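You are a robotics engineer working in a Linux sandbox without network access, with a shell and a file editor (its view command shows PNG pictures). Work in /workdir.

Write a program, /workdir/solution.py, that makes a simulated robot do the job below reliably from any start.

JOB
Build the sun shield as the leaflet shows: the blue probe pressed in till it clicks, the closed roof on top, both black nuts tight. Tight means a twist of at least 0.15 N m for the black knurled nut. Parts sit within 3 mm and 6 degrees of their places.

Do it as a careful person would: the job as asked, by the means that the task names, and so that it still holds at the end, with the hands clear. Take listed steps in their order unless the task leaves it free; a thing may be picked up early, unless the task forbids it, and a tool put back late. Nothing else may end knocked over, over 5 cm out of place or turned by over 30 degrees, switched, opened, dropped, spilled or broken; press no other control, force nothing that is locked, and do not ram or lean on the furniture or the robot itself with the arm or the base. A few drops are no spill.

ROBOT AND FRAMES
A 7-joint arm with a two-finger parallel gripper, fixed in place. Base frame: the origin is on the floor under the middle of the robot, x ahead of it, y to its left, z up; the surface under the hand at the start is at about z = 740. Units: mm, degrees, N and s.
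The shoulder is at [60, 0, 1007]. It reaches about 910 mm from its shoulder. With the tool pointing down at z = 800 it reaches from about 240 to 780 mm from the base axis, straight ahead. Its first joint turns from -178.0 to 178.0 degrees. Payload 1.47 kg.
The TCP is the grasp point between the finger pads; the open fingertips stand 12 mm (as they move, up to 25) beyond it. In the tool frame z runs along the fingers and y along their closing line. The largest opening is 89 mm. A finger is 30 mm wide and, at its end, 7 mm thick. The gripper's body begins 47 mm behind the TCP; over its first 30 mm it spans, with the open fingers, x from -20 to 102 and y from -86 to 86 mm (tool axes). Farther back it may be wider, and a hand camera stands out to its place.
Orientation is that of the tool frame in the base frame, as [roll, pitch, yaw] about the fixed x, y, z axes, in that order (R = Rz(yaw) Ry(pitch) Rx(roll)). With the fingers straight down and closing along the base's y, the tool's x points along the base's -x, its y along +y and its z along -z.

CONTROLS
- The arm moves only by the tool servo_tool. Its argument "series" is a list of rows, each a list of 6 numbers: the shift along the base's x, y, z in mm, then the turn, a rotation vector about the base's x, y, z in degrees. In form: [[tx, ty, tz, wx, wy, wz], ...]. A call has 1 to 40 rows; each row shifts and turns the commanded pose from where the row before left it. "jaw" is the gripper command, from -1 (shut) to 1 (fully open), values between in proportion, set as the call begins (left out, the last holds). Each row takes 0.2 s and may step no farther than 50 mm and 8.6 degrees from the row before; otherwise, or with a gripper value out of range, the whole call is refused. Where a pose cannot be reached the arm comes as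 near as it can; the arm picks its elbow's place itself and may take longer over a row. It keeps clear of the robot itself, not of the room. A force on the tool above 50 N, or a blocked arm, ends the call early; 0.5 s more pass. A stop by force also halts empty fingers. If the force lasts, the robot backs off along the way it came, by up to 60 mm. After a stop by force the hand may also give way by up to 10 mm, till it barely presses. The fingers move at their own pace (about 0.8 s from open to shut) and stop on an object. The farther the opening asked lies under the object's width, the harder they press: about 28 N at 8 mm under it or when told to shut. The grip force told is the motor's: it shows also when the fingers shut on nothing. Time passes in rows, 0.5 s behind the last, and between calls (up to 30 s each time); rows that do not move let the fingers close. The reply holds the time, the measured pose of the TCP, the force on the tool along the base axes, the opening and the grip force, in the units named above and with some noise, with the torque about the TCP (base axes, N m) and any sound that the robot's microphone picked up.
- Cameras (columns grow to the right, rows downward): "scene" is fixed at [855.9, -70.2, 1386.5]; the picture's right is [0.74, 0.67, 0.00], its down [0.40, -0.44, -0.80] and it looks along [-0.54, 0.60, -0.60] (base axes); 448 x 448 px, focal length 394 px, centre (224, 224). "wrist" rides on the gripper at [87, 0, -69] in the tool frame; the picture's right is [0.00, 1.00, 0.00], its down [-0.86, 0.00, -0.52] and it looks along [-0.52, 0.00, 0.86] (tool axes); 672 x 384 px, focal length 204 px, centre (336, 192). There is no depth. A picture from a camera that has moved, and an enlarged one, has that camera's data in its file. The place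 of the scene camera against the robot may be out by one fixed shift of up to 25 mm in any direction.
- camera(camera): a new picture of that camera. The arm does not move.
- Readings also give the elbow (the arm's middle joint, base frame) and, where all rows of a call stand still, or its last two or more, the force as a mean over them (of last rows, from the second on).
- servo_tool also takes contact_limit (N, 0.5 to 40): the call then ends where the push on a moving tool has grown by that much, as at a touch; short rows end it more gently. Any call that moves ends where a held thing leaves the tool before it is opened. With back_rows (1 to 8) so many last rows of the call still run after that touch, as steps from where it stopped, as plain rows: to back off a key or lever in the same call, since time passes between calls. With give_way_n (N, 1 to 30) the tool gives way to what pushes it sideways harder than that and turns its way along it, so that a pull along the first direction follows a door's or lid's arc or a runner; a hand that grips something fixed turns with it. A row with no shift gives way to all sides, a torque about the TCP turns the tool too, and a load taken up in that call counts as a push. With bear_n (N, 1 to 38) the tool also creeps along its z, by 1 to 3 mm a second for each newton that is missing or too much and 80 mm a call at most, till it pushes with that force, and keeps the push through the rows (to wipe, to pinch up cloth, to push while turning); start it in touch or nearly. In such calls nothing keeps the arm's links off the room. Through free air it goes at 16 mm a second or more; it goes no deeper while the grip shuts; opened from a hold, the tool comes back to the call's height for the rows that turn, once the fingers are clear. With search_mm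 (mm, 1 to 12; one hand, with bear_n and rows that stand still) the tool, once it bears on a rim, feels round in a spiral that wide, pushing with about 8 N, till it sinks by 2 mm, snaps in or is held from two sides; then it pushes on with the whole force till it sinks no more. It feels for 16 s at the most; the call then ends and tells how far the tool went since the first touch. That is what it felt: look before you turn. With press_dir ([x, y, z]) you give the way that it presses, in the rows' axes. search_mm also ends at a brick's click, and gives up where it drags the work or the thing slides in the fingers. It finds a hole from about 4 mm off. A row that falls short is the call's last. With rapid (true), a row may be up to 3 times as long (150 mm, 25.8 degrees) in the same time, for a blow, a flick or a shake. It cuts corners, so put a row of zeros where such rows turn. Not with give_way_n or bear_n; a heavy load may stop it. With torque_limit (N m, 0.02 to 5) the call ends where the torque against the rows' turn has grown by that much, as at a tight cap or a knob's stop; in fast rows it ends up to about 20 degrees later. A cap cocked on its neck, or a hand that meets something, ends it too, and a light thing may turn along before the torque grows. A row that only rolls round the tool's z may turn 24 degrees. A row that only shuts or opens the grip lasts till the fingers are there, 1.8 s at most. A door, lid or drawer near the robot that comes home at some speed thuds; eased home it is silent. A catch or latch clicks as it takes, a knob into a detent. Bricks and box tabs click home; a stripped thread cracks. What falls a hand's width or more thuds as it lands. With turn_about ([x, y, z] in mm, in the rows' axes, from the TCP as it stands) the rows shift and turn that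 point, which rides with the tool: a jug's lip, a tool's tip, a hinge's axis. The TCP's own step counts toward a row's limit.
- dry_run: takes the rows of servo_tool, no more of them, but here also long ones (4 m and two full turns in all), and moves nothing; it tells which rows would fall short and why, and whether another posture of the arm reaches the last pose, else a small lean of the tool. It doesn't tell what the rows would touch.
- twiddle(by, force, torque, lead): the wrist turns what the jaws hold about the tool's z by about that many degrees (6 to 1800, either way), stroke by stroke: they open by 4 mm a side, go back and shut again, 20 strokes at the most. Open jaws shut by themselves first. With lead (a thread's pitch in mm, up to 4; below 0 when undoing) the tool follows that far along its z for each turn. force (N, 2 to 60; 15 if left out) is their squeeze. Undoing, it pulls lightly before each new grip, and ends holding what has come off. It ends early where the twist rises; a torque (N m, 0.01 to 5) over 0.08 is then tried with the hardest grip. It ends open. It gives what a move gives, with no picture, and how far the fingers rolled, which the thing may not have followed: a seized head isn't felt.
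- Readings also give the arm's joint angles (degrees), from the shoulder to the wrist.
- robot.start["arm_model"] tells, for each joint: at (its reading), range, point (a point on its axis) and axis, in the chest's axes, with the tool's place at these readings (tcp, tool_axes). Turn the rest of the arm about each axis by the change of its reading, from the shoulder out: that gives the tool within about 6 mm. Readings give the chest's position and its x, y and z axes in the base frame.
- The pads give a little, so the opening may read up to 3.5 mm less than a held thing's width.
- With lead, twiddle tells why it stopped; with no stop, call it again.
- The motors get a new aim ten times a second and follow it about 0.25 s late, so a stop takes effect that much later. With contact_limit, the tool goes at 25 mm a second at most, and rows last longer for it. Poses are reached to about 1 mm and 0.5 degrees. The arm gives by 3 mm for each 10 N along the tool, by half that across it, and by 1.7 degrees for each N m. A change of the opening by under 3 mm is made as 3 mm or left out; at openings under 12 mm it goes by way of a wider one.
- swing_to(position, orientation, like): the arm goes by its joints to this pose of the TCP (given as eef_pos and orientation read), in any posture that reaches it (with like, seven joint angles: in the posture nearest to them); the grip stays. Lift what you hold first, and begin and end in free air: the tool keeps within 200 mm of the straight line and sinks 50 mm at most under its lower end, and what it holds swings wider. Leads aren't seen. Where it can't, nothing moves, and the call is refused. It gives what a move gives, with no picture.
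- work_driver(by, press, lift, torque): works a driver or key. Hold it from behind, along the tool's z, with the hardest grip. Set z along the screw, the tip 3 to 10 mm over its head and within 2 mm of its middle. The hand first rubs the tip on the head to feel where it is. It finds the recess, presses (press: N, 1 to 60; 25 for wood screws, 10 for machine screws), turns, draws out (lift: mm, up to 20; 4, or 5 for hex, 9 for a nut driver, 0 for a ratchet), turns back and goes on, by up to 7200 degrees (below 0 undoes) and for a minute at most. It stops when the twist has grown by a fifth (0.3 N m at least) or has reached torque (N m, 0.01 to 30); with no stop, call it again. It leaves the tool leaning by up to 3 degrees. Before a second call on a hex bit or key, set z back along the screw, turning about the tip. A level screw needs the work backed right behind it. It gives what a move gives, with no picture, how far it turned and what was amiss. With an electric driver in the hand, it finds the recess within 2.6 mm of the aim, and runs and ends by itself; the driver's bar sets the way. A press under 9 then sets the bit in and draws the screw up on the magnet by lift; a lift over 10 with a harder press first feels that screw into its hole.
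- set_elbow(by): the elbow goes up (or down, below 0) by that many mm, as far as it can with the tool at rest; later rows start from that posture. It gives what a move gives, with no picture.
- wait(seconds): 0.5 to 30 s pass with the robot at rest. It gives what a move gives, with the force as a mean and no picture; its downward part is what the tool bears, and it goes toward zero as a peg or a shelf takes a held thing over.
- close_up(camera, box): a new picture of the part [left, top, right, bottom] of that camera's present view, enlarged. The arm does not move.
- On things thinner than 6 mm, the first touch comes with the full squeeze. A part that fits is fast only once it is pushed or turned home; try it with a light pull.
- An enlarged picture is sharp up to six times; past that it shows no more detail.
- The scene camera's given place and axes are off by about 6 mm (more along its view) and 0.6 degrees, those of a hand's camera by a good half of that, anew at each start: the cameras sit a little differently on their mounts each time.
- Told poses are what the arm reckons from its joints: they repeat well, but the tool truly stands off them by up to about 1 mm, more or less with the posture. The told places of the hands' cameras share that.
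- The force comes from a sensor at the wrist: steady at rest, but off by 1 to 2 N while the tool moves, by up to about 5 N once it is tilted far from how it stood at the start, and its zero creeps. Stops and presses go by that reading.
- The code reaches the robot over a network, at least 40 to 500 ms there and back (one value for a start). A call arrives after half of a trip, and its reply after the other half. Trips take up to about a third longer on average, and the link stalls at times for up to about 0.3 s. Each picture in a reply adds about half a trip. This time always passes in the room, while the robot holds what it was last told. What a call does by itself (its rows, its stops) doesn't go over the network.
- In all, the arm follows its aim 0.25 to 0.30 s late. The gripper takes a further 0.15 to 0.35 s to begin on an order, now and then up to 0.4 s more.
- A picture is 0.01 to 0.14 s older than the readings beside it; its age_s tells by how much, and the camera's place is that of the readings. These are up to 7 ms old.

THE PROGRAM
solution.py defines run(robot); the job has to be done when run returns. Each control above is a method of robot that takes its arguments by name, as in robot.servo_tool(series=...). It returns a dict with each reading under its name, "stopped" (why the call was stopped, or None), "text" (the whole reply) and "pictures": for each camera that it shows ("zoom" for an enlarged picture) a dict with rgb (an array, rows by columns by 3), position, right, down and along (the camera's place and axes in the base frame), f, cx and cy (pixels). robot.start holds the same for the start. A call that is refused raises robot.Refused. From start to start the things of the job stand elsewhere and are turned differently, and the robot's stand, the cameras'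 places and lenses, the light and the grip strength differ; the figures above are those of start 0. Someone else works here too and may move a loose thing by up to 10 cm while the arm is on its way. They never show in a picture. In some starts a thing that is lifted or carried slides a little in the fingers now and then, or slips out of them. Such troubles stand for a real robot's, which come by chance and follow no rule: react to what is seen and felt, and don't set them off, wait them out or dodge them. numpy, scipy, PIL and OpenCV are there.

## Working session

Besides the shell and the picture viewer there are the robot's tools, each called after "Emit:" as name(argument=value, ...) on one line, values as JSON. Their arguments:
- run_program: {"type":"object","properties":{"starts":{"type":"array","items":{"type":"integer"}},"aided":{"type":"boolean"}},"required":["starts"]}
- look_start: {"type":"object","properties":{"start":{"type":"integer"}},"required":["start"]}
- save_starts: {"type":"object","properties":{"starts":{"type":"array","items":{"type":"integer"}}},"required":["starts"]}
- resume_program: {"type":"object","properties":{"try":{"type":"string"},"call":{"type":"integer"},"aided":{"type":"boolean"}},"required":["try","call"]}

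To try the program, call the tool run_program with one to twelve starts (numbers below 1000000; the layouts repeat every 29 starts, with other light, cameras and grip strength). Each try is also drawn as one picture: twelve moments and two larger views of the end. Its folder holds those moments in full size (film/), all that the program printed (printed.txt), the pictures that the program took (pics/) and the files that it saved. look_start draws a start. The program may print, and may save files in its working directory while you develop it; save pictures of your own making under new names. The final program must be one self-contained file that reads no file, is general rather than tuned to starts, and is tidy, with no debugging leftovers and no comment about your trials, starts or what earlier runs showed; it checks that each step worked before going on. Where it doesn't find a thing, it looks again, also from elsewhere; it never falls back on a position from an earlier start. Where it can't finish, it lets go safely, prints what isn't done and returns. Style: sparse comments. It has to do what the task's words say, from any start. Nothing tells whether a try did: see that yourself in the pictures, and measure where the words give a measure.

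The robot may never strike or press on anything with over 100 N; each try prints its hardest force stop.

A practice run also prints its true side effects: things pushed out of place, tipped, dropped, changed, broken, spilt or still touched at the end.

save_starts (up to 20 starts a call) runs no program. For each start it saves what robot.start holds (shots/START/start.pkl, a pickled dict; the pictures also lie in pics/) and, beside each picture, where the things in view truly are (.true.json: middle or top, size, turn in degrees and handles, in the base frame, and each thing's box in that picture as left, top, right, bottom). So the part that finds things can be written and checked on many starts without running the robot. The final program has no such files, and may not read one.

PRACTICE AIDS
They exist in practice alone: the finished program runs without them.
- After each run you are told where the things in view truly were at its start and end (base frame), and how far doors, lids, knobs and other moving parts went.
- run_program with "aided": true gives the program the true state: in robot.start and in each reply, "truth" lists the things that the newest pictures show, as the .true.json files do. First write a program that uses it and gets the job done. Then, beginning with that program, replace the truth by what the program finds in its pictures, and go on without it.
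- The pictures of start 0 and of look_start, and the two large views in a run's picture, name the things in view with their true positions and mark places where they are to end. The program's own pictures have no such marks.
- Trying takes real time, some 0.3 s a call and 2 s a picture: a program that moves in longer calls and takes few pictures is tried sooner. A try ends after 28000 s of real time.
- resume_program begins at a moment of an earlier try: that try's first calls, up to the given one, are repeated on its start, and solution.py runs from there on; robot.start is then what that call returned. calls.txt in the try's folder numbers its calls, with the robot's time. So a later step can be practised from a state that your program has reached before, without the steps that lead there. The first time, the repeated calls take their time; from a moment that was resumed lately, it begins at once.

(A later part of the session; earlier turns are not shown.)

```bash
cd /workdir; cat src/10_head.py src/40_arm.py src/45_grip.py
```

```text
"""Builds the sun shield: probe, three louvre rings, roof and two nuts."""
from collections import namedtuple
from contextlib import suppress
from functools import cached_property, lru_cache, partial
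from itertools import islice, product

import cv2
import numpy as np
from scipy.ndimage import gaussian_filter1d, map_coordinates
from scipy.optimize import least_squares
from scipy.spatial.transform import Rotation

X, Y, Z = np.eye(3)

# Part dimensions in mm; heights are above the bench.
BASE_R, BASE_H = 58.0, 14.0
PLATE_H, SOCKET_H, ROD_H = 46.0, 57.0, 130.0
ROD_X = 30.0
SHELL_H = 18.0
NUT_R, NUT_H, BOSS_H = 12.6, 14.0, 4.2
PROBE_R, PLUG_END, CAP_END = 7.5, 20.0, 27.0
PROBE_HOME = SOCKET_H + 10.5
ROOF_TOP = PLATE_H + 4 * SHELL_H
PITCH, PUSH = 0.7, 30.0
BITE, TIGHT, BEAR = 0.13, 0.28, 8.0

SAFE_H, LOW_H, HOVER, SPARE, SHOVE = 205.0, 28.0, 45.0, 9.0, 48.0
TILTS = (0, 12, -12, 22, -22, 32, 45, 55)
ATTEMPTS = 8
# Shifts along and across the line of the rods, and turns, to try when a part does not go in.
SEARCH = [(0, 0, 0), (0, 0, 0), (0, 1.1, 0), (0, -1.1, 0), (1.1, 0, 0), (-1.1, 0, 0), (0, 0, 1.2), (0, 0, -1.2),
          (1.4, 1.4, 0), (-1.4, -1.4, 0), (1.4, -1.4, 0), (-1.4, 1.4, 0)]
# How far a held part may have slid down in the fingers, and tipped.
SLIDES = [(0, 0), (4, -2), (8, -5), (12, -8), (16, -12), (4, 4), (8, 6), (0, -8), (0, 8)]


class Retry(Exception):
    """This attempt at a step failed, and the step may be tried again."""


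class GiveUp(Exception):
    """The job cannot be finished."""


def unit(v):
    return v / np.linalg.norm(v, axis=-1, keepdims=True)


def wrap(a):
    return (a + 180) % 360 - 180


def bearing(v):
    return np.degrees(np.arctan2(v[1], v[0]))


def heading(a):
    return np.array([np.cos(np.radians(a)), np.sin(np.radians(a)), 0.0])


def rot(w):
    return Rotation.from_rotvec(w, degrees=True).as_matrix()


def rotvec(R):
    return Rotation.from_matrix(R).as_rotvec(degrees=True)


def attitude(head, tilt=0.0):
    """Fingers down, camera towards `head`; a positive tilt swings the fingers that way too."""
    return Rotation.from_euler('ZYX', [head, -tilt, 180], degrees=True).as_matrix()


def tip_reach(opening):
    """How far the fingertips stand beyond the TCP; they swing on 55 mm links."""
    return np.sqrt(55.0 ** 2 - (opening / 2 - 9.0) ** 2) - 30.05


class Pose:
    def __init__(self, p, R=np.eye(3)):
        self.p, self.R = np.array(p, float), R

    def __call__(self, points):
        return np.asarray(points, float) @ self.R.T + self.p

    def __matmul__(self, other):
        return Pose(self(other.p), self.R @ other.R)

    def inv(self):
        return Pose(-self.p @ self.R, self.R.T)

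    def shifted(self, d):
        return Pose(self.p + d, self.R)

    def nudged(self, x):
        return self @ Pose(x[:3], rot(x[3:]))

    @property
    def yaw(self):
        return bearing(self.R[:, 0])


def flat(p, yaw):
    return Pose(p, rot(yaw * Z))


def between(start, end):
    turn = rotvec(end.R @ start.R.T)
    return [Pose(start.p + t * (end.p - start.p), rot(t * turn) @ start.R) for t in np.linspace(0, 1, 9)]


class Arm:
    """Checked moves, with a model of the joints to choose postures."""

    def __init__(self, robot):
        self.robot = robot
        model = robot.start['arm_model']
        chest = np.array(robot.start['chest position'])
        self.zero = np.array(model['at'])
        self.low, self.high = (np.array(model['range']) + [6, -6]).T
        self.low[2:4], self.high[2] = (-40, 36), 40  # keeps the elbow up, and from locking straight
        self.points, self.axes = np.array(model['point']) + chest, unit(np.array(model['axis']))
        self.home = Pose(np.array(model['tcp']) + chest, Rotation.from_matrix(np.array(model['tool_axes']).T).as_matrix())
        self.clicks = 0
        self.read(robot.start)
        self.aim, self.idle = self.tool, self.force

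    def read(self, reply):
        self.reply = reply
        self.tool = Pose(reply['eef_pos'], Rotation.from_euler('xyz', reply['orientation'], degrees=True).as_matrix())
        self.force = np.array(reply.get('mean force', reply['ft_force']))
        self.width = reply['grip_width']
        self.clicks += any(line.startswith('heard') and ('snap' in line or 'click' in line)
                            for line in reply['text'].splitlines())
        if 'left the tool' in reply['text']:
            self.aim = self.tool
            raise Retry('it slipped out of the fingers')
        return reply

    def laden(self):
        return self.width > 5 and self.reply['finger_force'] > 8

    def forward(self, angles):
        chain, joints = Pose(np.zeros(3)), []
        for R, point in zip(rot(self.axes * (angles - self.zero)[:, None]), self.points):
            joints.append(chain(point))
            chain = chain @ Pose(point - R @ point, R)
        return chain @ self.home, np.array(joints)

    def side(self, p):
        return bearing(p - self.points[0])

    def posture(self, goal):
        """Joint angles for a pose with the elbow up, or None if it is out of reach."""
        side = self.side(goal(-200 * Z))
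        lean = np.degrees(np.arcsin(goal.R[:, 2] @ heading(side)))
        roll = wrap(side - bearing(goal.R[:, 1]) - 90)
        seed = [side, 20, 0, 100, 0, np.clip(60 - 2 * lean, -70, 110), np.clip(roll, -155, 155)]

        def error(angles):
            tool = self.forward(angles)[0]
            return np.r_[tool.p - goal.p, 3 * rotvec(tool.R @ goal.R.T), 0.02 * angles[2]]

        best = least_squares(error, seed, bounds=(self.low, self.high), max_nfev=50)
        return best.x if np.linalg.norm(best.fun[:6]) < 0.5 else None

    def swing(self, goal):
        """The quick way to a pose, by the joints; it also puts the arm back into a good posture."""
        orientation = Rotation.from_matrix(goal.R).as_euler('xyz', degrees=True)
        try:
            self.read(self.robot.swing_to(position=goal.p.tolist(), orientation=orientation.tolist(),
                                          like=self.posture(goal).tolist()))
        except self.robot.Refused:
            return False
        return self.arrived(goal)

    def way(self, start, goal):
        """Evenly spaced poses on the straight way to a pose; the wrist rolls the way that its range allows."""
        before, after = self.reply['joint angles'] if start is self.aim else self.posture(start), self.posture(goal)
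        first, last = (Rotation.from_matrix(R).as_euler('ZYX', degrees=True) for R in (start.R, goal.R))
        turn = wrap(last - first)
        roll = before[6] - turn[0] + wrap(self.side(goal.p) - self.side(start.p))
        turn[0] += 360 * np.round((roll - (0 if after is None else after[6])) / 360)
        count = 6 * int(np.abs(turn).max() / 100 + np.linalg.norm(goal.p - start.p) / 400 + 1)
        return [Pose(start.p + t * (goal.p - start.p), Rotation.from_euler('ZYX', first + t * turn, degrees=True).as_matrix())
                for t in np.arange(1, count + 1) / count]

    def glide(self, goal, limit=None):
        """The gentle way to a pose; with a `limit` it stops at a touch."""
        return all(self.feel(pose, limit, 12) if limit else self.go(pose, 12) for pose in self.way(self.aim, goal)[5::6])

    def arrived(self, goal):
        stopped = self.reply['stopped']
        self.aim = self.tool if stopped else goal
        return (not stopped and np.linalg.norm(self.tool.p - goal.p) < 6
                and np.linalg.norm(rotvec(self.tool.R @ goal.R.T)) < 3)

    def rows(self, goal, step):
        shift, turn = goal.p - self.aim.p, rotvec(goal.R @ self.aim.R.T)
        count = int(np.clip(np.ceil(max(np.linalg.norm(shift) / step, np.linalg.norm(turn) / 7)), 1, 40))
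        return [(np.r_[shift, turn] / count).tolist()] * count

    def go(self, goal, step=30):
        self.read(self.robot.servo_tool(series=self.rows(goal, step)))
        return self.arrived(goal)

    def move(self, goal, step=30):
        if not self.go(goal, step):
            raise Retry('a move fell short')

    def feel(self, goal, limit, step=5):
        """Moves until something is touched; tells whether the goal was reached freely."""
        start, way = self.aim.p, unit(goal.p - self.aim.p + 1e-9)
        self.read(self.robot.servo_tool(series=self.rows(goal, step), contact_limit=limit))
        if self.arrived(goal):
            return True
        if 'as much as was asked' in self.reply['text']:
            self.aim = Pose(start + way * ((self.tool.p - start) @ way), goal.R)
        return False

    def settle(self, goal):
        """Moves in free air and takes out what the joints' sticking leaves over."""
        self.move(goal, 10)
        for _ in range(3):
            miss = goal.p - self.tool.p
            if np.linalg.norm(miss[:2]) < 0.5 and abs(miss[2]) < 1:
                break
            self.aim = goal.shifted(-0.6 * miss)
            self.move(goal)

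    def lower(self, height, limit):
        """Goes down to `height` or on to something firm, and yields to what pushes from the side."""
        for _ in range(6):
            before = self.tool.p[2]
            if self.feel(Pose(np.r_[self.aim.p[:2], height], self.aim.R), limit, 3):
                return
            self.hold_still()
            side = np.r_[(self.force - self.idle)[:2], 0]
            if np.linalg.norm(side) > 1.2:
                self.move(self.aim.shifted(0.2 * side))
            elif before - self.tool.p[2] < 1:
                return

    def press(self, force, depth):
        """Pushes down by `depth`, or to `force` or a click. A load bends the arm sideways, so it is steered straight."""
        start, unloaded, tip = self.tool, self.aim, [0, 0, tip_reach(self.width)]
        drift, clicks = np.zeros(3), self.clicks
        for _ in range(24):
            load = self.force - self.idle
            if self.clicks > clicks or load[2] > force or start.p[2] - self.tool.p[2] > depth:
                break
            off = start(tip) - self.tool(tip)
            back = (off - np.clip(off, -0.5, 0.5) + 0.2 * load) * [1, 1, 0]
            drift = (drift + 0.3 * back) * (load[2] > 1.5)
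            turn = 0.7 * rotvec(start.R @ self.tool.R.T)
            row = np.r_[0.7 * back + drift - 2 * Z, turn]
            self.read(self.robot.servo_tool(series=[row.tolist()] + [[0.0] * 6] * 3))
            self.aim = Pose(self.aim.p + row[:3], rot(turn) @ self.aim.R)
            if self.reply['stopped']:
                self.aim = self.tool
                return
        if self.force[2] - self.idle[2] > 1.5:
            self.go(Pose(np.r_[unloaded.p[:2], self.tool.p[2]], unloaded.R), 8)

    def tare(self):
        self.hold_still()
        self.idle = self.force

    def hold_still(self, rows=3, **options):
        return self.read(self.robot.servo_tool(series=[[0.0] * 6] * rows, **options))

    def jaws(self, opening):
        self.hold_still(1, jaw=float(np.clip(opening / 44.5 - 1, -1, 1)))


class Eye:
    """The hand camera, with its true place on the tool."""

    def __init__(self, robot, arm):
        self.robot, self.arm = robot, arm
        picture = robot.start['pictures']['wrist']
        self.told_mount = arm.tool.inv() @ self.told(picture)
        self.mount = self.told_mount
        self.f, self.size = picture['f'], np.array(picture['rgb'].shape[1::-1])

    @staticmethod
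    def told(picture):
        axes = np.c_[picture['right'], picture['down'], picture['along']]
        return Pose(picture['position'], Rotation.from_matrix(axes).as_matrix())

    def view(self, picture):
        tool = self.told(picture) @ self.told_mount.inv()
        view = View(picture, tool @ self.mount)
        view.tool = tool
        return view

    def wide(self):
        return self.view(self.robot.camera(camera='wrist')['pictures']['wrist'])

    def close(self, centre, radius):
        """An enlarged picture of the ball round `centre`."""
        d = (self.arm.tool @ self.mount).inv()(centre)
        depth = max(d[2], 30)
        half = self.f * radius * np.hypot(depth, d[1]) / depth ** 2
        box = self.size * np.clip(2 * half / self.size[1], 1 / 6, 1)
        corner = np.clip(self.size / 2 + self.f * d[:2] / depth - box / 2, 0, self.size - box)
        reply = self.robot.close_up(camera='wrist', box=np.r_[corner, corner + box].tolist())
        return self.view(reply['pictures']['zoom'])

    def facing(self, target, R, distance, slant):
        """The tool pose that sees `target` on a ray `slant` degrees off the tool's z."""
        ray = np.array([-np.sin(np.radians(slant)), 0, np.cos(np.radians(slant))])
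        return Pose(target - R @ (self.mount.p + distance * ray), R)


# For each kind of part: how to spot it, its edges, how to fit it whichever way up, its radius and the box round it.
Kind = namedtuple('Kind', 'spot shape tumbled radius box')
SHELL_BOX = [(-46, 46), (-28, 28), (0, SHELL_H)]
KINDS = {'ring': Kind(spot_shells, ring_shape, None, 54, SHELL_BOX),
         'roof': Kind(spot_shells, roof_shape, None, 54, SHELL_BOX),
         'nut': Kind(spot_nuts, nut_shape, fit_nut, 18, [(-NUT_R, NUT_R)] * 2 + [(0, NUT_H)]),
         'probe': Kind(spot_probes, probe_shape, fit_probe, 30, [(-PROBE_R, PROBE_R)] * 2 + [(-PLUG_END, CAP_END)])}

# A grip that is not `ready` for assembly serves to roll the part over through the tool poses in `roll`,
# or else to carry it to a better place on the bench.
Grip = namedtuple('Grip', 'tool width ready cost roll', defaults=[()])


def fill(box):
    return np.reshape(np.meshgrid(*(np.linspace(a, b, int((b - a) / 8) + 2) for a, b in box)), (3, -1)).T


@lru_cache
def hand_points(opening):
    """Points that fill the fingers, linkage, body, camera and wrist, in the tool frame."""
    tip, half = tip_reach(opening), opening / 2
    boxes = [((-15, 15), (half, half + 7), (tip - 41, tip)),
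             ((-9, 9), (half + 7, half + 14), (tip - 41, tip - 9)),
             ((-15, 15), (half, half + 19), (tip - 60, tip - 41)),
             ((-15, 15), (0, 56 + 0.35 * opening), (-70, -40)),
             ((-21, 29), (0, 52), (-80, -47)),
             ((-58, 40), (0, 52), (-140, -80)),
             ((40, 108), (0, 22), (-125, -66)),
             ((-58, -50), (0, 52), (-280, -140))]
    points = np.vstack([fill(box) for box in boxes])
    return np.vstack([points, points * [1, -1, 1]])


def pinch(point, floor, head, tilt, width, inset):
    """The tool pose that closes round `point`, the pads' lowest corner `inset` beside it and at height `floor`."""
    R, lean = attitude(head, tilt), np.sign(tilt)
    corner = np.r_[(point - lean * inset * heading(head))[:2], floor]
    return Pose(corner - R @ [-15 * lean, 0, tip_reach(width)], R)


def fallen_nut_grips(pose, floor):
    """A nut on its head is rolled on to its side, and from there on to its boss."""
    on_side = pose.R[2, 2] > -0.5
    knurl = pose((NUT_H + BOSS_H) / 2 * Z)
    for head in bearing(pose.R[:, 2]) + np.arange(0, 360, 90 if on_side else 15):
        facing = heading(head) @ pose.R[:, 2]
        if facing < -0.5 or not on_side:
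            roll = [pinch(knurl, floor + 1.2, head, tilt, 24, 18 * (tilt < 0)) for tilt in (35, 15, 0, -28)]
            yield Grip(pinch(knurl, floor + 0.8, head, 55, 24, 4 * on_side), 24, False, 0, roll)
        width = NUT_H if on_side and abs(facing) < 0.5 else 24
        for tilt in TILTS:
            yield Grip(pinch(knurl, floor + 1.5, head, tilt, width, 4 * (tilt < 40)), width, False, 30 + abs(tilt))


def grips(kind, pose, floor):
    if kind == 'nut' and pose.R[2, 2] < 0.5:
        yield from fallen_nut_grips(pose, floor)
    elif kind == 'nut':
        for head in range(0, 360, 15):
            for tilt in TILTS:
                ready = -20 < tilt < 40
                tool = pinch(pose.p, floor + (2 if tilt else 4), head, tilt, 24, 5)
                yield Grip(tool, 24, ready, abs(tilt) + 20 * (not ready))
    elif kind == 'probe' and pose.R[2, 2] > 0.9:
        for head, tilt in product(range(0, 360, 15), (62, *TILTS)):
            ready = tilt > 50
            yield Grip(pinch(pose.p, floor + 7, head, tilt, 15, 7), 15, ready, 62 - tilt if ready else 30 + abs(tilt))
    elif kind == 'probe':
        cap = bearing(pose.R[:, 2])
        yield Grip(pinch(pose.p, floor + 1.5, cap, -28, 15, 13), 15, True, 0)
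        for tilt in TILTS:
            for head in (cap, cap + 180):
                yield Grip(pinch(pose.p, floor + 1.5, head, tilt, 15, 5), 15, False, 20 + abs(tilt))
                yield Grip(pinch(pose(3.5 * Z), floor + 1.5, head + 90, tilt, 47, 4), 47, False, 35 + abs(tilt))
    else:
        for head in (pose.yaw, pose.yaw + 180):
            # Off centre, so that the gripper's body fits between the rods.
            yield Grip(pinch(pose.p - 4.5 * heading(head), floor + 2, head, 0, 56, 0), 56, True, 0)
            for tilt in TILTS:
                for shift in (0, -18, 18, -32, 32):
                    tool = pinch(pose.p + shift * heading(head), floor + 1.5, head, tilt, 56, 4)
                    yield Grip(tool, 56, False, 20 + abs(tilt) + abs(shift) / 2)
```

```bash
cd /workdir; cat src/60_hand.py
```

```text
class Hand:
    """Picks parts up, keeps track of how they sit in the fingers, and puts them down."""

    def __init__(self, bench):
        self.bench, self.arm, self.eye = bench, bench.arm, bench.eye
        self.note = bench.note
        self.part = self.grip = self.held = None
        self.failed = []

    def holding(self):
        return self.held is not None and self.arm.laden() and abs(self.arm.width - self.grip.width) < 4

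    def fetch(self, kind):
        for _ in range(8):
            part, ground, upright = self.bench.search(kind)
            grip = upright and self.choose_grip(part, ground)
            if not grip:
                self.shove(part, ground)
                continue
            self.pick(part, grip)
            if grip.ready:
                return
            if grip.roll:
                self.roll_over()
            else:
                self.put_down()
        raise GiveUp(f'the {kind} could not be taken the right way')

    def choose_grip(self, part, ground):
        bench, box, options = self.bench, KINDS[part.kind].box, []
        for grip in grips(part.kind, part.pose, max(bench.level, part.pose(fill(box))[:, 2].min())):
            points = grip.tool(hand_points(grip.width + SPARE))
            low = points[points[:, 2] < bench.level + 20]
            local = part.pose.inv()(low)
            low = low[np.linalg.norm(local - np.clip(local, *np.transpose(box)), np.inf, axis=1) > 5]
            crowding = min(ground.at(ground.clutter, low).sum(), 8)
            overhang = min(ground.at(ground.inland, grip.tool([[108, 0, -66]]))[0], 60)
            awkward = abs(wrap(grip.tool.yaw - self.arm.side(part.pose.p)))
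            tried = sum(np.linalg.norm(grip.tool.p - t.p) < 8 and np.linalg.norm(rotvec(grip.tool.R @ t.R.T)) < 20
                        for t in self.failed)
            if tried < 2:
                options.append((grip.cost + 12 * crowding + overhang / 10 + awkward / 45 + 25 * tried, grip))
        for cost, grip in sorted(options, key=lambda option: option[0]):
            if self.can_use(grip):
                self.note('grip', part.kind, grip.width, grip.ready, len(grip.roll), grip.cost, round(cost, 1), grip.tool.yaw)
                return grip
        return None

    def can_use(self, grip):
        return all(self.bench.workable(tool, hand_points(grip.width + SPARE)) for tool in (grip.tool, *grip.roll))

    def shoves(self, part, ground):
        """Yields where the shut fingertips may start, the way to open bench, and whether they lie on top of the part."""
        bench, kind = self.bench, KINDS[part.kind]
        place, body = bench.point(part.pose.p), part.pose(fill(kind.box))
        room = {a: ground.at(ground.room, place + np.outer([1, 2], SHOVE * heading(a))).min() for a in range(0, 360, 15)}
        angles = [a for a in sorted(room, key=room.get, reverse=True)
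                  if room[a] > min(10, max(room.values()) - 1) and bench.clearance(body + 25 * heading(a)) > -3]
        for a, (turn, tilt) in product(angles, [(0, 0), (0, 55), *product((90, -90, 180), (0, 22, 45))]):
            tool, way = pinch(place, bench.level + 3, a + turn, tilt, 0, 0), heading(a)
            tips = tool(hand_points(0))
            lead = (tips[tips[:, 2] < body[:, 2].max()] @ way).max()
            yield tool.shifted(((body @ way).min() - lead - 5) * way), way, False
        for way, tilt, head in product(map(heading, angles), (0, 22, 45), range(0, 360, 30)):
            yield pinch(place + 0.4 * kind.radius * way, bench.level + 10, head, tilt, 0, 0), way, True

    def shove(self, part, ground):
        """Pushes or drags a part that cannot be gripped as it lies to a place where it can."""
        arm, bench, hand = self.arm, self.bench, hand_points(0)

        @lru_cache
        def helps(*way):
            return any(map(self.can_use, grips(part.kind, part.pose.shifted((SHOVE - 5) * np.array(way)), bench.level)))

        for start, way, on_top in self.shoves(part, ground):
            end = start.shifted(SHOVE * way)
            if bench.workable(start, hand) and bench.workable(end, hand) and helps(*way):
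                self.note('shove', part.pose.p, start.p, start.yaw, start.R[:, 2], way, on_top)
                arm.jaws(0)
                bench.travel(start.shifted(HOVER * Z))
                if arm.feel(start, 3, 3):
                    arm.feel(end, 6, 3)
                elif on_top:
                    rows = [[0.0] * 6] * 4 + [[*(SHOVE / 24 * way).tolist(), 0, 0, 0]] * 24
                    arm.read(bench.robot.servo_tool(series=rows, bear_n=4, press_dir=[0, 0, -1]))
                    arm.aim = arm.tool
                return
        raise Retry(f'the {part.kind} lies out of reach')

    def pick(self, part, grip):
        arm, bench = self.arm, self.bench
        arm.jaws(grip.width + SPARE)
        self.failed.append(grip.tool)
        held = grip.tool.inv() @ part.pose
        bench.travel(grip.tool.shifted(HOVER * Z))
        for height in (20, 0, None):
            seen = bench.locate(part, 0.35)
            if seen is None or np.linalg.norm(seen.pose.p - part.pose.p) > 8:
                self.failed.pop()
                raise Retry(f'the {part.kind} has moved')
            if seen.score > 0.75:
                part, grip = seen, grip._replace(tool=seen.pose @ held.inv())
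            if height is not None and not arm.feel(grip.tool.shifted(height * Z), 5, 4) and arm.tool.p[2] > grip.tool.p[2] + 1.5:
                raise Retry('the fingers met something')
        # The fingers centre the part along their closing line.
        held.p[::2] = arm.tool.inv()(part.pose.p)[::2]
        self.part, self.grip, self.held = part, grip, held
        arm.jaws(0)
        if not self.holding():
            self.release()
            raise Retry(f'the fingers missed the {part.kind}')
        arm.move(arm.aim.shifted(LOW_H * Z), 8)
        if not self.holding():
            raise Retry(f'the {part.kind} stayed on the bench')
        self.failed.pop()

    def measure(self):
        """Sees how the part sits in the fingers now."""
        name = self.part.kind
        if not self.holding():
            raise Retry(f'the {name} slipped out')
        view = self.eye.close((self.arm.tool @ self.held)(5 * Z), KINDS[name].radius + 6)
        shape = held_probe_shape if name == 'probe' else KINDS[name].shape
        slack = [5, 0.5, 4, 0.5, 8, 0.3 if name in ('nut', 'probe') else 1]

        def moved(x):
            return Pose(self.held.p + x[:3], rot(x[3:]) @ self.held.R)

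        def fitted(drop, tip, reaches):
            seed = np.array([0, 0, drop, 0, tip, 0])
            x, match = adjust(lambda x: [(view, view.cam, view.tool @ moved(seed + x), shape)], slack, reaches)
            return match * (np.abs(seed + x)[0] < 12), seed + x

        match, x = fitted(0, 0, (3, 1.5, 0.7))
        other = max((fitted(*slide, (5, 2.5, 1.2, 0.7)) for slide in SLIDES), key=lambda result: result[0])
        self.note('held', self.held.p, x, match, other[1], other[0])
        if other[0] > match + 0.05:
            match, x = other
        if match < (0.4 if name == 'nut' else 0.55):
            raise Retry(f'the {name} sits badly in the fingers')
        if name == 'probe':
            # Seen nearly end on, its distance is too vague to trust a small change.
            ray = unit(self.held.p - self.eye.mount.p)
            x[:3] -= np.clip(x[:3] @ ray, -1.5, 1.5) * ray
        self.held = moved(x)
        self.bench.robot.log[-1]['fit'] = (name, (view.tool @ self.held).p, (view.tool @ self.held).R)
        return view

    def load(self):
        return np.vstack([hand_points(self.grip.width), self.held(fill(KINDS[self.part.kind].box))])

    def low(self, tool):
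        """A tool pose at the height where the hand and the part just pass over things that lie on the bench."""
        return tool.shifted((self.bench.level + LOW_H - tool(self.load())[:, 2].min()) * Z)

    def clear(self, poses, margin):
        load = self.load()
        return all(self.bench.clearance(pose(load)) > margin for pose in poses)

    def low_at(self, place, R):
        return self.low(Pose(place - R @ self.held.p, R))

    def can_skim(self, start, goal):
        way = self.arm.way(start, goal)
        return self.clear(way[:1], 5) and self.clear(way[1:], 12) and all(map(self.bench.easy, way[::-2]))

    def low_way(self, goal):
        """The poses of a low way to `goal`, straight or round the stand, or None."""
        bench, start = self.bench, self.arm.aim
        if start.p[2] > self.low(start).p[2] + 10 or not (self.clear([goal], 12) and bench.easy(goal)):
            return None
        if self.can_skim(start, goal):
            return [goal]
        places = np.array([bench.stand.p + r * heading(a) for r in (150, 210) for a in range(0, 360, 30)])
        places = places[bench.ground.at(bench.ground.shore, places) > 50]
        corners = [self.low_at(place, R) for place in places for R in (start.R, goal.R)]
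        corners.sort(key=lambda pose: np.linalg.norm(pose.p - start.p) + np.linalg.norm(pose.p - goal.p))
        for corner in corners:
            if self.clear([corner], 12) and self.can_skim(start, corner) and self.can_skim(corner, goal):
                return [corner, goal]
        return None

    def skim(self, way):
        return way is not None and all(self.arm.glide(pose, 8) for pose in way)

    def stages(self, goal):
        """Yields where the part may rise beside the stand, how high it has to, and a measure of the risk."""
        bench, ground, radius = self.bench, self.bench.ground, KINDS[self.part.kind].radius
        here = (self.arm.aim @ self.held).p
        places = [bench.stand.p + (BASE_R + radius + gap) * heading(goal.yaw + side)
                  for side in range(0, 360, 30) for gap in (12, 40, 70)]
        attitudes = [goal.R] + [attitude(goal.yaw)] * bool(goal.R[2, 2] > -0.95)
        for place, R in product([here, *places], attitudes):
            stage = self.low_at(place, R)
            room, shore = (ground.at(image, place[None])[0] for image in (ground.room, ground.shore))
            if place is not here and (shore < 40 or not self.clear([stage], 12)):
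                continue
            risk = np.linalg.norm((place - here)[:2]) / 4 + 2 * max(90 - shore, 0) + 80 * (1 + R[2, 2])
            risk += 4 * max(radius - room, 0) * (place is not here)
            for height in goal.p[2] + np.arange(0, 130, 10):
                top, end = (Pose(np.r_[pose.p[:2], height], pose.R) for pose in (stage, goal))
                # The part may have slid down in the fingers.
                if self.clear((pose.shifted(-drop * Z) for pose in between(top, end)[::-1] for drop in (22, 0)), 4):
                    yield stage, top, end, risk + 2 * height + np.linalg.norm(top.p - end.p)
                    break

    def carry(self, goal):
        """Takes the part to a pose over the stand. It stays low where it can, so that it cannot fall far."""
        arm, bench = self.arm, self.bench
        for stage, top, end, risk in sorted(self.stages(goal), key=lambda route: route[-1]):
            way = self.low_way(stage) if self.clear(between(stage, top), 10) and bench.easy(top) else None
            if way:
                self.note('route', len(way), bench.stand.inv()((arm.aim @ self.held).p), bench.stand.inv()((stage @ self.held).p), bench.stand.inv()((end @ self.held).p), risk)
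                between_rods = (end @ self.held).p[2] < bench.level + ROD_H
                if (self.skim(way) and arm.go(top, 25) and (arm.feel(end, 6) if between_rods else arm.go(end, 20))
                        and arm.feel(goal, 6)):
                    return
                break
        self.note('high route')
        bench.travel(goal)

    def release(self):
        if self.held is not None or self.arm.laden():
            self.held = None
            self.arm.jaws(max(self.arm.width, self.grip.width if self.grip else 0) + SPARE)

    def free_places(self):
        """Yields tool poses that put the held part on bare bench, where it can be taken for assembly."""
        bench, ground, part = self.bench, self.bench.ground, self.part
        hand = hand_points(self.grip.width + SPARE)
        radius = np.linalg.norm((ground.points - self.arm.points[0])[..., :2], axis=2)
        nearness = 2 - np.linalg.norm(ground.points - part.pose.p, axis=2) / 1000
        free = (ground.room > KINDS[part.kind].radius + 22) & (radius > 380) & (radius < 670)
        for _, place, _ in ground.peaks(nearness * free, 0, 30):
            for turn in (0, 45, -45, 90, -90, 135, -135, 180):
                carry = flat(place * [1, 1, 0], turn) @ Pose(part.pose.p * [-1, -1, 0])
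                onward = (g for g in grips(part.kind, carry @ part.pose, bench.level) if g.ready or g.roll)
                if bench.workable(carry @ self.grip.tool, hand) and any(map(self.can_use, onward)):
                    yield carry @ self.grip.tool
                    break

    def touch_down(self, tool):
        """Lowers the held part until it meets something; tells how high the fingertips then are."""
        corners = [[x, 0, tip_reach(self.grip.width)] for x in (15, -15)]
        self.arm.feel(tool.shifted((self.bench.level - tool(corners)[:, 2].min()) * Z), 4, 3)
        return self.arm.tool(corners)[:, 2].min() - self.bench.level

    def put_down(self):
        for tool in [*islice(self.free_places(), 4), self.grip.tool]:
            if not self.skim(self.low_way(self.low(tool))):
                self.bench.travel(tool.shifted(HOVER * Z))
            height = self.touch_down(tool)
            self.note('put down', tool.p, height)
            if height < 16:
                self.release()
                return self.bench.rise()
        raise GiveUp(f'there is no room to put the {self.part.kind} down')

    def roll_over(self):
        for tool in self.grip.roll:
            self.arm.move(tool.shifted(LOW_H * Z), 8)
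        self.set_down_here()
        self.bench.rise()

    def set_down_here(self):
        if self.holding():
            self.touch_down(self.arm.aim)
        self.release()

    def empty(self):
        if self.holding():
            self.put_down()
        self.release()
```

```bash
cd /workdir; cat src/70_job.py; cat exp.py dev.py
```

```text
class Assembly:
    """The steps of the leaflet. Each first looks whether it is done, so that it can be repeated."""

    def __init__(self, robot):
        self.robot = robot
        self.bench = Bench(robot)
        self.hand = Hand(self.bench)
        self.arm, self.eye = self.bench.arm, self.bench.eye
        self.note = self.bench.note

    def facing_out(self, yaw):
        """Of a heading and its opposite, the one that points farther away from the robot."""
        return min((yaw, yaw + 180), key=lambda head: abs(wrap(head - self.arm.side(self.bench.stand.p))))

    def along_rods(self):
        return self.facing_out(self.bench.stand.yaw)

    def across_rods(self):
        return self.facing_out(self.bench.stand.yaw + 90)

    def upright(self, place, head):
        """A seat at `place` for the held round part, rolled so that the hand points towards `head`."""
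        R = attitude(head) @ self.hand.held.R
        swing = np.cross(R[:, 2], Z)
        angle = np.degrees(np.arctan2(np.linalg.norm(swing), R[2, 2]))
        return Pose(place, rot(angle * unit(swing + 1e-12)) @ R)

    def height(self):
        """The held part's height over the bench."""
        return (self.arm.tool @ self.hand.held).p[2] - self.bench.level

    def over(self, seat, height, dx=0, dy=0, turn=0):
        """The tool pose that holds the part at a height over its seat."""
        place = self.bench.point(seat.p + self.bench.stand.R @ [dx, dy, 0], height)
        return Pose(place, rot(turn * Z) @ seat.R) @ self.hand.held.inv()

    def enter(self, seat, mouth, force, depth):
        """Feels for the held part's way into its seat, which it meets at height `mouth`."""
        arm, hand = self.arm, self.hand
        arm.tare()
        for offset in np.array(SEARCH, float):
            for _ in range(3):
                hand.measure()
                arm.settle(self.over(seat, mouth + 2.5, *offset))
                arm.press(force, depth + 3.5)
                self.note('enter', offset, self.bench.stand.inv()((arm.tool @ hand.held).p), arm.force - arm.idle)
                if not hand.holding():
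                    raise Retry(f'the {hand.part.kind} slipped out')
                if self.height() < mouth - depth:
                    return
                side = (arm.force - arm.idle) @ self.bench.stand.R * [1, 1, 0]
                arm.move(self.over(seat, mouth + 3, *offset))
                if np.linalg.norm(side) < 1.5:
                    break
                offset = offset + 0.8 * unit(side)
        raise Retry(f'the {hand.part.kind} did not find its way in')

    def sink(self, height, limit):
        self.arm.lower(self.arm.tool.p[2] + height - self.height(), limit)
        self.note('sink', self.bench.stand.inv()((self.arm.tool @ self.hand.held).p), self.arm.force - self.arm.idle)

    def probe_gap(self):
        """How far the probe in the socket stands above its home, or None if the socket is empty."""
        bench, head = self.bench, self.across_rods()
        bench.track_stand(head)
        self.arm.jaws(89)
        bench.travel(self.eye.facing(bench.stand(PROBE_HOME * Z), attitude(head, 5), 260, 38))
        view = self.eye.close(bench.stand(55 * Z), 48)
        socket = fit_lying(view, stand_shape, bench.stand)[0].shifted(SOCKET_H * Z)

        def fitted(gap):
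            probe = Pose((PROBE_HOME - SOCKET_H + gap) * Z)
            x, match = adjust(lambda x: [(view, view.cam, socket.nudged(x) @ probe, probe_shape)],
                              [0.3, 0.05, 3, 3, 5, 0.1], (5, 2.5, 1.2, 0.7))
            self.note('probe gap', gap, bench.stand.inv()(socket.p), x, match)
            self.robot.log[-1]['fit'] = ('probe', (socket.nudged(x) @ probe).p, (socket.nudged(x) @ probe).R)
            return match, gap + x[2]

        match, gap = max(fitted(gap) for gap in (0, 4, 8))
        return gap if match > 0.5 else None

    def plug_in(self):
        arm, bench, hand = self.arm, self.bench, self.hand
        bench.track_stand(self.across_rods())
        hand.fetch('probe')
        head, mouth = self.across_rods(), SOCKET_H + PLUG_END
        hand.carry(self.over(self.upright(bench.stand.p, head), mouth + 12))
        # Seeing the socket in the same picture as the probe cancels the arm's error in this posture.
        stand, match = fit_lying(hand.measure(), stand_shape, bench.stand)
        self.note('socket', bench.stand.inv()(stand.p), match)
        if match < 0.3:
            raise Retry('the stand has moved')
        self.enter(self.upright(stand.p - 0.3 * heading(head), head), mouth, 9, 2.5)
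        arm.press(PUSH, 12)
        self.note('pressed', stand.inv()((arm.tool @ hand.held).p), arm.clicks)
        hand.release()
        arm.move(arm.aim.shifted(-20 * heading(head) + 10 * Z), 10)

    def press_probe(self, gap):
        """Takes the standing probe by its cap, with the fingertips over its shoulder, and pushes."""
        arm, bench = self.arm, self.bench
        shoulder = bench.stand((PROBE_HOME + gap + 13) * Z)
        arm.jaws(24)
        bench.travel(pinch(shoulder, shoulder[2], self.along_rods(), 0, 12, 0))
        arm.tare()
        arm.jaws(0)
        arm.press(PUSH, gap + 6)
        self.note('pressed', bench.stand.inv()(arm.tool([0,0,24.9])), arm.clicks)
        arm.jaws(24)

    def insert_probe(self, again):
        gap = self.probe_gap() if again else None
        if gap is None:
            self.arm.clicks = 0
            self.plug_in()
            gap = self.probe_gap()
        if gap is not None and (gap > 2 or not self.arm.clicks):
            self.press_probe(gap)
            gap = self.probe_gap()
        if gap is None or gap > 2:
            raise Retry('the probe is not home')
        self.bench.plugged = True

    def shell_on(self, kind):
        """Whether the next shell lies in its place."""
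        bench = self.bench
        view, shape = bench.view_stand(self.along_rods()), KINDS[kind].shape
        seat = bench.shell_seat(bench.stacked)
        pose, match = fit(view, shape, flat(seat.p, fit_turn(view, shape, seat)[0]), [2, 2, 4, 1, 1, 2])
        self.note('seated?', kind, seat.inv()(pose.p), rotvec(pose.R @ seat.R.T), match)
        self.robot.log[-1]['fit'] = (kind, pose.p, pose.R)
        return match > 0.5 and np.abs(pose.p - seat.p).max() < 3 and pose.R[2, 2] > 0.997

    def stack(self, kind, again):
        bench, hand = self.bench, self.hand
        if not (again and self.shell_on(kind)):
            head = self.along_rods()
            bench.track_stand(head)
            hand.fetch(kind)
            seat = bench.shell_seat(bench.stacked)
            if (seat @ hand.held.inv()).R[:, 0] @ heading(head) < 0:
                seat = flat(seat.p, seat.yaw + 180)
            hand.carry(self.over(seat, ROD_H + 19))
            bench.check_stand()
            self.enter(seat, ROD_H, 4, 2.5)
            self.sink(seat.p[2] - bench.level - 3, 5)
            if self.height() > seat.p[2] - bench.level + 8:
                raise Retry(f'the {kind} does not go down')
            hand.release()
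            if not self.shell_on(kind):
                raise Retry(f'the {kind} is not in its place')
        bench.stacked += 1

    def nut_on(self, x):
        """The pose of the nut on the rod at x, or None if the rod is bare."""
        bench = self.bench
        bench.track_stand(self.across_rods())
        seat = Pose(bench.stand([x, 0, ROOF_TOP]))
        bench.travel(self.eye.facing(seat(8 * Z), attitude(self.across_rods()), 190, 35))
        return self.see_nut(seat, (2, 11))

    def see_nut(self, guess, lifts=(0,)):
        view = self.eye.close(guess(10 * Z), 24)
        pose, match = max((fit(view, nut_shape, guess.shifted(lift * Z), [0.7, 0.7, 3, 0.5, 0.5, 0.1]) for lift in lifts),
                          key=lambda result: result[1])
        self.note('nut', self.bench.stand.inv()(pose.p), rotvec(pose.R), match)
        self.robot.log[-1]['fit'] = ('nut', pose.p, pose.R)
        return Pose(pose.p) if match > 0.5 else None

    def set_nut(self, x):
        bench, hand = self.bench, self.hand
        head = self.across_rods()
        bench.track_stand(head)
        hand.fetch('nut')
        seat = self.upright(bench.stand([x, 0, ROD_H]) - 0.4 * heading(head), head)
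        hand.carry(self.over(seat, ROD_H + 19))
        bench.check_stand()
        self.enter(seat, ROD_H, 4, 4.5)
        self.sink(ROOF_TOP, 4)
        hand.measure()
        if self.height() > ROD_H - 3.5 or np.linalg.norm(((self.arm.tool @ hand.held).p - seat.p)[:2]) > 4:
            raise Retry('the nut does not go on')
        hand.release()

    def tighten(self, grip):
        """Turns until the nut withstands the full twist. Bearing down keeps the loose stand from turning along."""
        arm, turned = self.arm, 0
        for _ in range(5):
            # The knurl has eight flats, which grip best.
            arm.settle(Pose(grip.p, rot(-(turned % 45) * Z) @ grip.R))
            arm.tare()
            zero = arm.reply['wrist_torque'][2]
            arm.jaws(0)
            if not arm.laden():
                raise Retry('the fingers missed the nut')
            twist = arm.hold_still(bear_n=BEAR)['wrist_torque'][2] - zero
            start, side = arm.tool, (arm.force - arm.idle)[:2]
            rows = [[*(0.15 * side).tolist(), 0, 0, 0, 0]] + [[0, 0, 0, 0, 0, -3]] * 20
            reply = arm.read(self.robot.servo_tool(series=rows, bear_n=BEAR, torque_limit=max(TIGHT - twist, 0.15)))
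            stroke = wrap(start.yaw - arm.tool.yaw)
            self.note('stroke', stroke, twist, arm.tool.p - grip.p, reply['stopped'])
            arm.jaws(24 + SPARE)
            arm.go(arm.aim.shifted(4 * Z))
            arm.aim = arm.tool
            if 'torque grew' in reply['text'] and stroke < 8:
                return True
            turned += stroke - 2
        return False

    def screw(self, nut):
        arm, bench = self.arm, self.bench
        head = self.across_rods()
        arm.jaws(24 + SPARE)
        bench.travel(pinch(nut.p, nut.p[2] + 5, head, 0, 24, 0))
        bites = False
        for _ in range(16):
            nut = self.see_nut(nut)
            if nut is None:
                raise Retry('the nut is out of sight')
            grip = pinch(nut.p, nut.p[2] + 4, head, 0, 24, 0)
            if bites and self.tighten(grip):
                return
            arm.settle(grip)
            bites = 'rose to the torque' in arm.read(self.robot.twiddle(by=360, torque=BITE, lead=PITCH))['text']
            arm.aim = arm.tool
            arm.glide(Pose(arm.aim.p, grip.R))
            nut = nut.shifted(-PITCH * Z)
        raise Retry('the nut does not get tight')

    def fasten(self, x, again):
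        nut = self.nut_on(x) if again else None
        if nut is None:
            self.set_nut(x)
            nut = self.nut_on(x)
        if nut is None:
            raise Retry('the nut is not on its rod')
        self.screw(nut)
        nut = self.nut_on(x)
        if nut is None or nut.p[2] > self.bench.level + ROOF_TOP + 2:
            raise Retry('the nut is not down on the roof')

    def steps(self):
        return [('finding the stand', lambda again: self.bench.find_stand()),
                ('the probe', self.insert_probe),
                ('the first ring', partial(self.stack, 'ring')),
                ('the second ring', partial(self.stack, 'ring')),
                ('the third ring', partial(self.stack, 'ring')),
                ('the roof', partial(self.stack, 'roof')),
                ('the first nut', partial(self.fasten, ROD_X)),
                ('the second nut', partial(self.fasten, -ROD_X))]

    def attempt(self, name, step):
        for count in range(ATTEMPTS):
            try:
                self.hand.empty()
                return step(count > 0)
            except (Retry, ValueError, self.robot.Refused) as trouble:
                print(f'Trouble with {name}: {trouble}.')
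        raise GiveUp('too many attempts failed')

    def withdraw(self):
        for action in (self.hand.empty, self.hand.set_down_here, self.bench.rise):
            with suppress(Retry, GiveUp, self.robot.Refused):
                action()


def run(robot):
    job = Assembly(robot)
    steps = job.steps()
    try:
        while steps:
            job.attempt(*steps[0])
            del steps[0]
        print('The sun shield is built.')
    except GiveUp as reason:
        print(f'Stopped, as {reason}. Not done: {", ".join(name for name, _ in steps)}.')
    finally:
        job.withdraw()
final_run=run
def run(robot):
    spy=Spy(robot); init=Assembly.__init__
    def hook(self,r): init(self,r); spy.job=self
    Assembly.__init__=hook
    try: final_run(spy)
    finally:
        Assembly.__init__=init; spy.save()


# ---- development harness ----
import pickle
np.set_printoptions(precision=2,suppress=True,linewidth=200)
SKIP=('t','eef_pos','orientation','ft_force','wrist_torque','grip_width','finger_force','joint angles','elbow','chest position','chest axes',"joints allow a turn about the tool's z of",'mean force')
class Spy:
    def __init__(s,robot):
        s._r=robot; s.start=robot.start; s.Refused=robot.Refused; s.log=[]; s.state=robot.start; s.n=0; s.out=open('trace.txt','w'); s.truth=robot.start.get('truth'); s.job=None
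    def __getattr__(s,name):
        def call(**kw):
            import sys
            r=getattr(s._r,name)(**kw); s.n+=1
            fr=sys._getframe(1); st=[]
            while fr and len(st)<4: st.append(fr.f_code.co_name); fr=fr.f_back
            if r.get('truth') is not None: s.truth=r['truth']
            if 'eef_pos' in r:
                s.state=r; extra=[l for l in r['text'].split('\n') if l.split(':')[0] not in SKIP]
                o={k:(np.round(v,2).tolist() if not isinstance(v,(str,bool)) else v) for k,v in kw.items() if k not in('series','position','orientation','like')}
                print(s.n,r['t'],name[:5],'<'.join(st[:3]),o or '',r['eef_pos'],r['orientation'],'F',r.get('mean force',r['ft_force']),r['wrist_torque'],'w',r['grip_width'],r['finger_force'],np.round(r['joint angles']).astype(int),extra or '',file=s.out,flush=True)
            for k,p in r['pictures'].items():
                m=s.job.eye.mount if s.job else None
                s.log.append(dict(n=s.n,tag='%d %s'%(s.n,st[2] if st[1] in('close','wide') else st[1]),pic=p,state={k:v for k,v in s.state.items() if k!='pictures'},truth=r.get('truth'),mount=m and (m.p,m.R),told=m and (s.job.eye.told_mount.p,s.job.eye.told_mount.R)))
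                print(s.n,'   pic',len(s.log)-1,'<'.join(st[:3]),file=s.out,flush=True)
            return r
        return call
    def save(s): pickle.dump(s.log,open('log.pkl','wb'))
```

```bash
cd /workdir; cat src/50_bench.py
```

```text
class Bench:
    """Moves over the bench and finds things on it."""

    def __init__(self, robot):
        self.robot = robot
        self.arm = Arm(robot)
        self.eye = Eye(robot, self.arm)
        self.level = 740.0
        self.stand = None
        self.plugged, self.stacked = False, 0
        self.ground = None

    def note(self, *a):
        print(self.arm.reply['t'], *a, file=self.robot.out, flush=True)

    def point(self, p, height=0.0):
        return np.array([p[0], p[1], self.level + height])

    def above(self, pose):
        """The pose lifted to the safe height, and drawn in as far as the arm's reach demands."""
        height = max(pose.p[2] - self.level, SAFE_H + 55 * (pose.R[2, 2] > -0.6))
        for pull in (0, 12, 24, 40):
            lifted = Pose(self.point(pose.p - pull * heading(self.arm.side(pose.p)), height), pose.R)
            if self.arm.posture(lifted) is not None:
                return lifted
        return None

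    def rise(self):
        arm = self.arm
        for _ in range(3):
            top = self.above(arm.aim) or Pose(self.point(arm.aim.p, SAFE_H), arm.aim.R)
            if arm.tool.p[2] > top.p[2] - 8:
                return
            if np.linalg.norm((top.p - arm.aim.p)[:2]) > 1:
                arm.go(arm.aim.shifted(25 * Z))
            arm.go(top, 25)
        if arm.tool.p[2] < self.level + SAFE_H - 30:
            raise Retry('the hand cannot rise')

    def travel(self, goal):
        """Goes to a pose by way of the safe height, gently if a part is held, and comes down with care."""
        arm = self.arm
        self.rise()
        top = self.above(goal)
        if top is None:
            raise Retry('a place is out of reach')
        first, second = (arm.glide, arm.swing) if arm.laden() else (arm.swing, arm.glide)
        if not (first(top) or second(top)):
            raise Retry('the arm was stopped on its way')
        if np.linalg.norm(top.p - goal.p) > 1 and not arm.feel(goal, 6):
            raise Retry('the hand met something on its way down')

    def clearance(self, points):
        """The least distance of some points from the stand and what is built on it; the low base needs less margin."""
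        x, y, z = self.stand.inv()(points).T
        rod = np.hypot(np.abs(x) - ROD_X, y) - (NUT_R if self.stacked == 4 else 2)
        solids = [(np.hypot(x, y) - BASE_R + 3, BASE_H - 3), (rod, ROD_H + 2 * (self.stacked == 4)),
                  (box_distance(x, y, 46, 28, 14), PLATE_H + self.stacked * SHELL_H),
                  (np.hypot(x, y) - 9, PROBE_HOME + CAP_END if self.plugged else SOCKET_H)]
        return min(np.maximum(distance, z - top).min() for distance, top in solids)

    def easy(self, tool):
        """Whether the arm reaches a pose with its wrist bent."""
        angles = self.arm.posture(tool)
        return angles is not None and abs(angles[5]) > 15

    def workable(self, tool, hand):
        """Whether the hand can come down to a pose, clear of the stand."""
        hover = tool.shifted(HOVER * Z)
        if not (self.clearance(tool(hand)) > 6 and self.easy(tool) and self.easy(hover)):
            return False
        top = self.above(hover)
        return top is not None and self.clearance(Pose((top.p + hover.p) / 2, tool.R)(hand)) > 6

    def look_down(self, p, distance):
        """Puts the camera over a place, or as near to that as the arm reaches."""
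        for tilt in (16, 26, 36, 46):
            goal = self.eye.facing(self.point(p), attitude(self.arm.side(p), tilt), distance, 16)
            goal.p[2] = max(goal.p[2], self.level + SAFE_H)
            if self.arm.posture(goal) is not None:
                return self.travel(goal)
        raise Retry('a viewpoint is out of reach')

    def find_stand(self):
        side = self.arm.side(self.arm.tool.p)
        for offset in (0, -35, 35, -70, 70, 0):
            self.travel(Pose(self.point(450 * heading(side + offset), 360), attitude(side + offset, 15)))
            view = self.eye.wide()
            for guess in spot_stands(view, self.point(view.cam.p), 600):
                try:
                    if np.linalg.norm(guess.pose.p[:2]) < 800:
                        return self.calibrate(guess.pose.p)
                except Retry as trouble:
                    print(f'Looking for the stand: {trouble}.')
        raise GiveUp('the stand was not found')

    def calibrate(self, place):
        """Finds the stand and the camera's true mounting together, from views all round."""
        arm, eye = self.arm, self.eye
        side = arm.side(place)
        self.travel(eye.facing(place, attitude(side), 300, 5))
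        stand = next(spot_stands(eye.close(place, 130), place, 90), None)
        if stand is None:
            raise Retry('it is not where it seemed to be')
        stand = stand.pose
        out, left = heading(side), heading(side + 90)
        over = stand(SAFE_H * Z) - 40 * out
        views, fingers = [], []
        arm.jaws(20)
        for shift, turn, tilt in ((0, 0, 0), (-90 * left, 0, 0), (-40 * left, -90, 0), (70 * out, -125, 0),
                                  (70 * out, 125, 0), (40 * left, 90, 0), (90 * left, 0, 0), (-50 * out, 0, 20)):
            self.travel(Pose(over + shift, attitude(side + turn, tilt)))
            views.append(eye.close(stand(30 * Z), 62))
            if abs(turn) >= 90:
                view = eye.close(arm.tool([12, 0, 20]), 14)
                behind = view.sample(view.classes, view.tool([[[14, y, 32] for y in range(-24, 25, 4)]]))
                if behind[..., DARK].mean() < 0.1:
                    fingers.append((view, finger_shape(arm.width)))

        def scene(x):
            mount, pose = eye.told_mount.nudged(x[:6]), stand.nudged(np.r_[x[6:9], 0, 0, x[9]])
            return ([(v, v.tool @ mount, pose, stand_shape) for v in views]
                    + [(v, v.tool @ mount, v.tool, shape) for v, shape in fingers])

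        x, match = adjust(scene, [3, 3, 5, 0.2, 0.2, 0.2, 20, 20, 20, 10], (10, 7, 4, 2, 1.2, 0.8))
        self.note('calibrate', x, match, len(fingers))
        if match < 0.55:
            raise Retry('the views of it do not agree')
        eye.mount = eye.told_mount.nudged(x[:6])
        self.stand = stand.nudged(np.r_[x[6:9], 0, 0, x[9]])
        self.level = self.stand.p[2]
        self.note('stand', self.stand.p, self.stand.yaw)

    def shell_seat(self, index):
        return self.stand.shifted((PLATE_H + index * SHELL_H) * Z)

    def fit_base(self, view, guess):
        return fit_lying(view, covered_base_shape(PLATE_H + self.stacked * SHELL_H), guess)

    def check_stand(self):
        stand, match = self.fit_base(self.eye.close(self.stand(30 * Z), 62), self.stand)
        self.note('check', self.stand.inv()(stand.p), match)
        if match < 0.2 or np.linalg.norm(stand.p - self.stand.p) > 3:
            raise Retry('the stand has moved')

    def recover_stand(self):
        self.look_down(self.stand.p, 420)
        view = self.eye.wide()
        guesses = list(spot_shells(view, self.shell_seat(self.stacked - 1).p, 160)) if self.stacked else []
        for guess in guesses + list(spot_stands(view, self.stand.p, 160)):
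            stand = Pose(self.point(guess.pose.p), self.stand.R)
            stand, match = self.fit_base(self.eye.close(stand(30 * Z), 70), stand)
            self.note('recover', stand.p, stand.yaw, match)
            if match > 0.3:
                self.stand = Pose(stand.p, self.stand.R)
                return
        raise Retry('the stand is out of sight')

    def view_stand(self, head):
        """Looks down on the loose stand, and follows it if it has shifted."""
        for _ in range(3):
            self.travel(self.eye.facing(self.stand.p, attitude(head, 4), 300, 4))
            view = self.eye.close(self.stand(60 * Z), 62)
            stand, match = self.fit_base(view, self.stand)
            shift = np.linalg.norm(stand.p - self.stand.p)
            self.note('track', self.stand.inv()(stand.p), match)
            if match < (0.2 if shift < 1.5 else 0.4):
                self.recover_stand()
                continue
            self.stand = Pose(stand.p, self.stand.R)
            if shift < 4:
                return view
        raise Retry('the stand cannot be made out')

    def track_stand(self, head):
        """Measures the stand again: its round base tells the place, and its top tells the heading."""
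        view = self.view_stand(head)
        if self.stacked:
            shape, top, play = roof_shape, self.shell_seat(self.stacked - 1), 0.6
        else:
            shape, top, play = plate_shape, self.stand, 0
        yaw, match = fit_turn(view, shape, top)
        self.note('   top', wrap(yaw - self.stand.yaw), match)
        if match < 0.3:
            raise Retry('the top of the stand cannot be made out')
        self.stand = flat(self.stand.p, yaw - np.clip(wrap(yaw - self.stand.yaw), -play, play))

    def candidates(self, kind):
        """Yields what looks like a loose part of a kind, from one viewpoint after another."""
        out, left = heading(self.arm.side(self.stand.p)), heading(self.arm.side(self.stand.p) + 90)
        for shift in (0 * out, 130 * out, 220 * left, -140 * left, -110 * out, 400 * left - 100 * out):
            self.look_down(self.stand.p + shift, 420)
            view = self.eye.wide()
            self.ground = Ground(view, self.stand.p + shift, 420)
            parts = [p for p in KINDS[kind].spot(view, self.stand.p + shift, 420) if p.kind == kind]
            parts = [(np.linalg.norm((p.pose.p - self.stand.p)[:2]), p) for p in parts]
            for distance, part in sorted(parts, key=lambda entry: entry[0] + 2000 * max(0.85 - entry[1].score, 0)):
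                on_bench = self.ground.at(self.ground.inland, part.pose.p[None])[0] < KINDS[kind].radius + 10
                if on_bench and distance > 50 and np.linalg.norm((part.pose.p - self.arm.points[0])[:2]) < 880:
                    yield part

    def search(self, kind):
        """Gives a loose part, a map of its neighbourhood, and whether it lies so that it can be gripped."""
        doubtful = []
        for guess in self.candidates(kind):
            self.look_down(guess.pose.p, 295)
            part, view = self.locate(guess, 0.55, first=True), self.eye.wide()
            ground = Ground(view, self.point(guess.pose.p), 150)
            if part:
                return part, ground, True
            guess = next((p for p in KINDS[kind].spot(view, self.point(guess.pose.p), 110)
                          if p.kind == kind and np.linalg.norm((p.pose.p - guess.pose.p)[:2]) < 30), None)
            if guess is None:
                continue
            view = self.eye.close(guess.pose(10 * Z), KINDS[kind].radius + 14)
            pose, match = fit_perched(view, KINDS[kind].shape, guess.pose)
            self.note('perched', kind, pose.p, rotvec(pose.R @ guess.pose.R.T), match, guess.score)
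            # A shell on its back looks like one that floats level, lower than anything that could bear it.
            on_its_back = kind in ('ring', 'roof') and pose.R[2, 2] > 0.99 and 8 < pose.p[2] - self.level < 12.5
            if match < 0.6:
                doubtful.append((guess, ground, False))
            elif not on_its_back:
                return Part(kind, pose, match), ground, True
        if not doubtful:
            raise GiveUp(f'no usable {kind} was found')
        return max(doubtful, key=lambda entry: entry[0].score)

    def locate(self, part, floor, first=False):
        """Measures a loose part from close by; the first look also tells which way up it is."""
        kind = KINDS[part.kind]
        view = self.eye.close(part.pose(5 * Z), kind.radius + 8)
        if first and kind.tumbled:
            pose, match = kind.tumbled(view, part.pose)
            if np.linalg.norm((pose.p - self.stand.p)[:2]) < BASE_R - 2:
                pose, match = kind.tumbled(view, part.pose.shifted(BASE_H * Z))
        else:
            round_from_above = kind.tumbled and abs(part.pose.R[2, 2]) > 0.9
            pose, match = fit_lying(view, kind.shape, part.pose, 0.01 if round_from_above else 6)
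        self.note('locate', part.kind, pose.p, pose.p - part.pose.p, pose.R[:, 2], match)
        self.robot.log[-1]['fit'] = (part.kind, pose.p, pose.R)
        return Part(part.kind, pose, match) if match > floor else None
```

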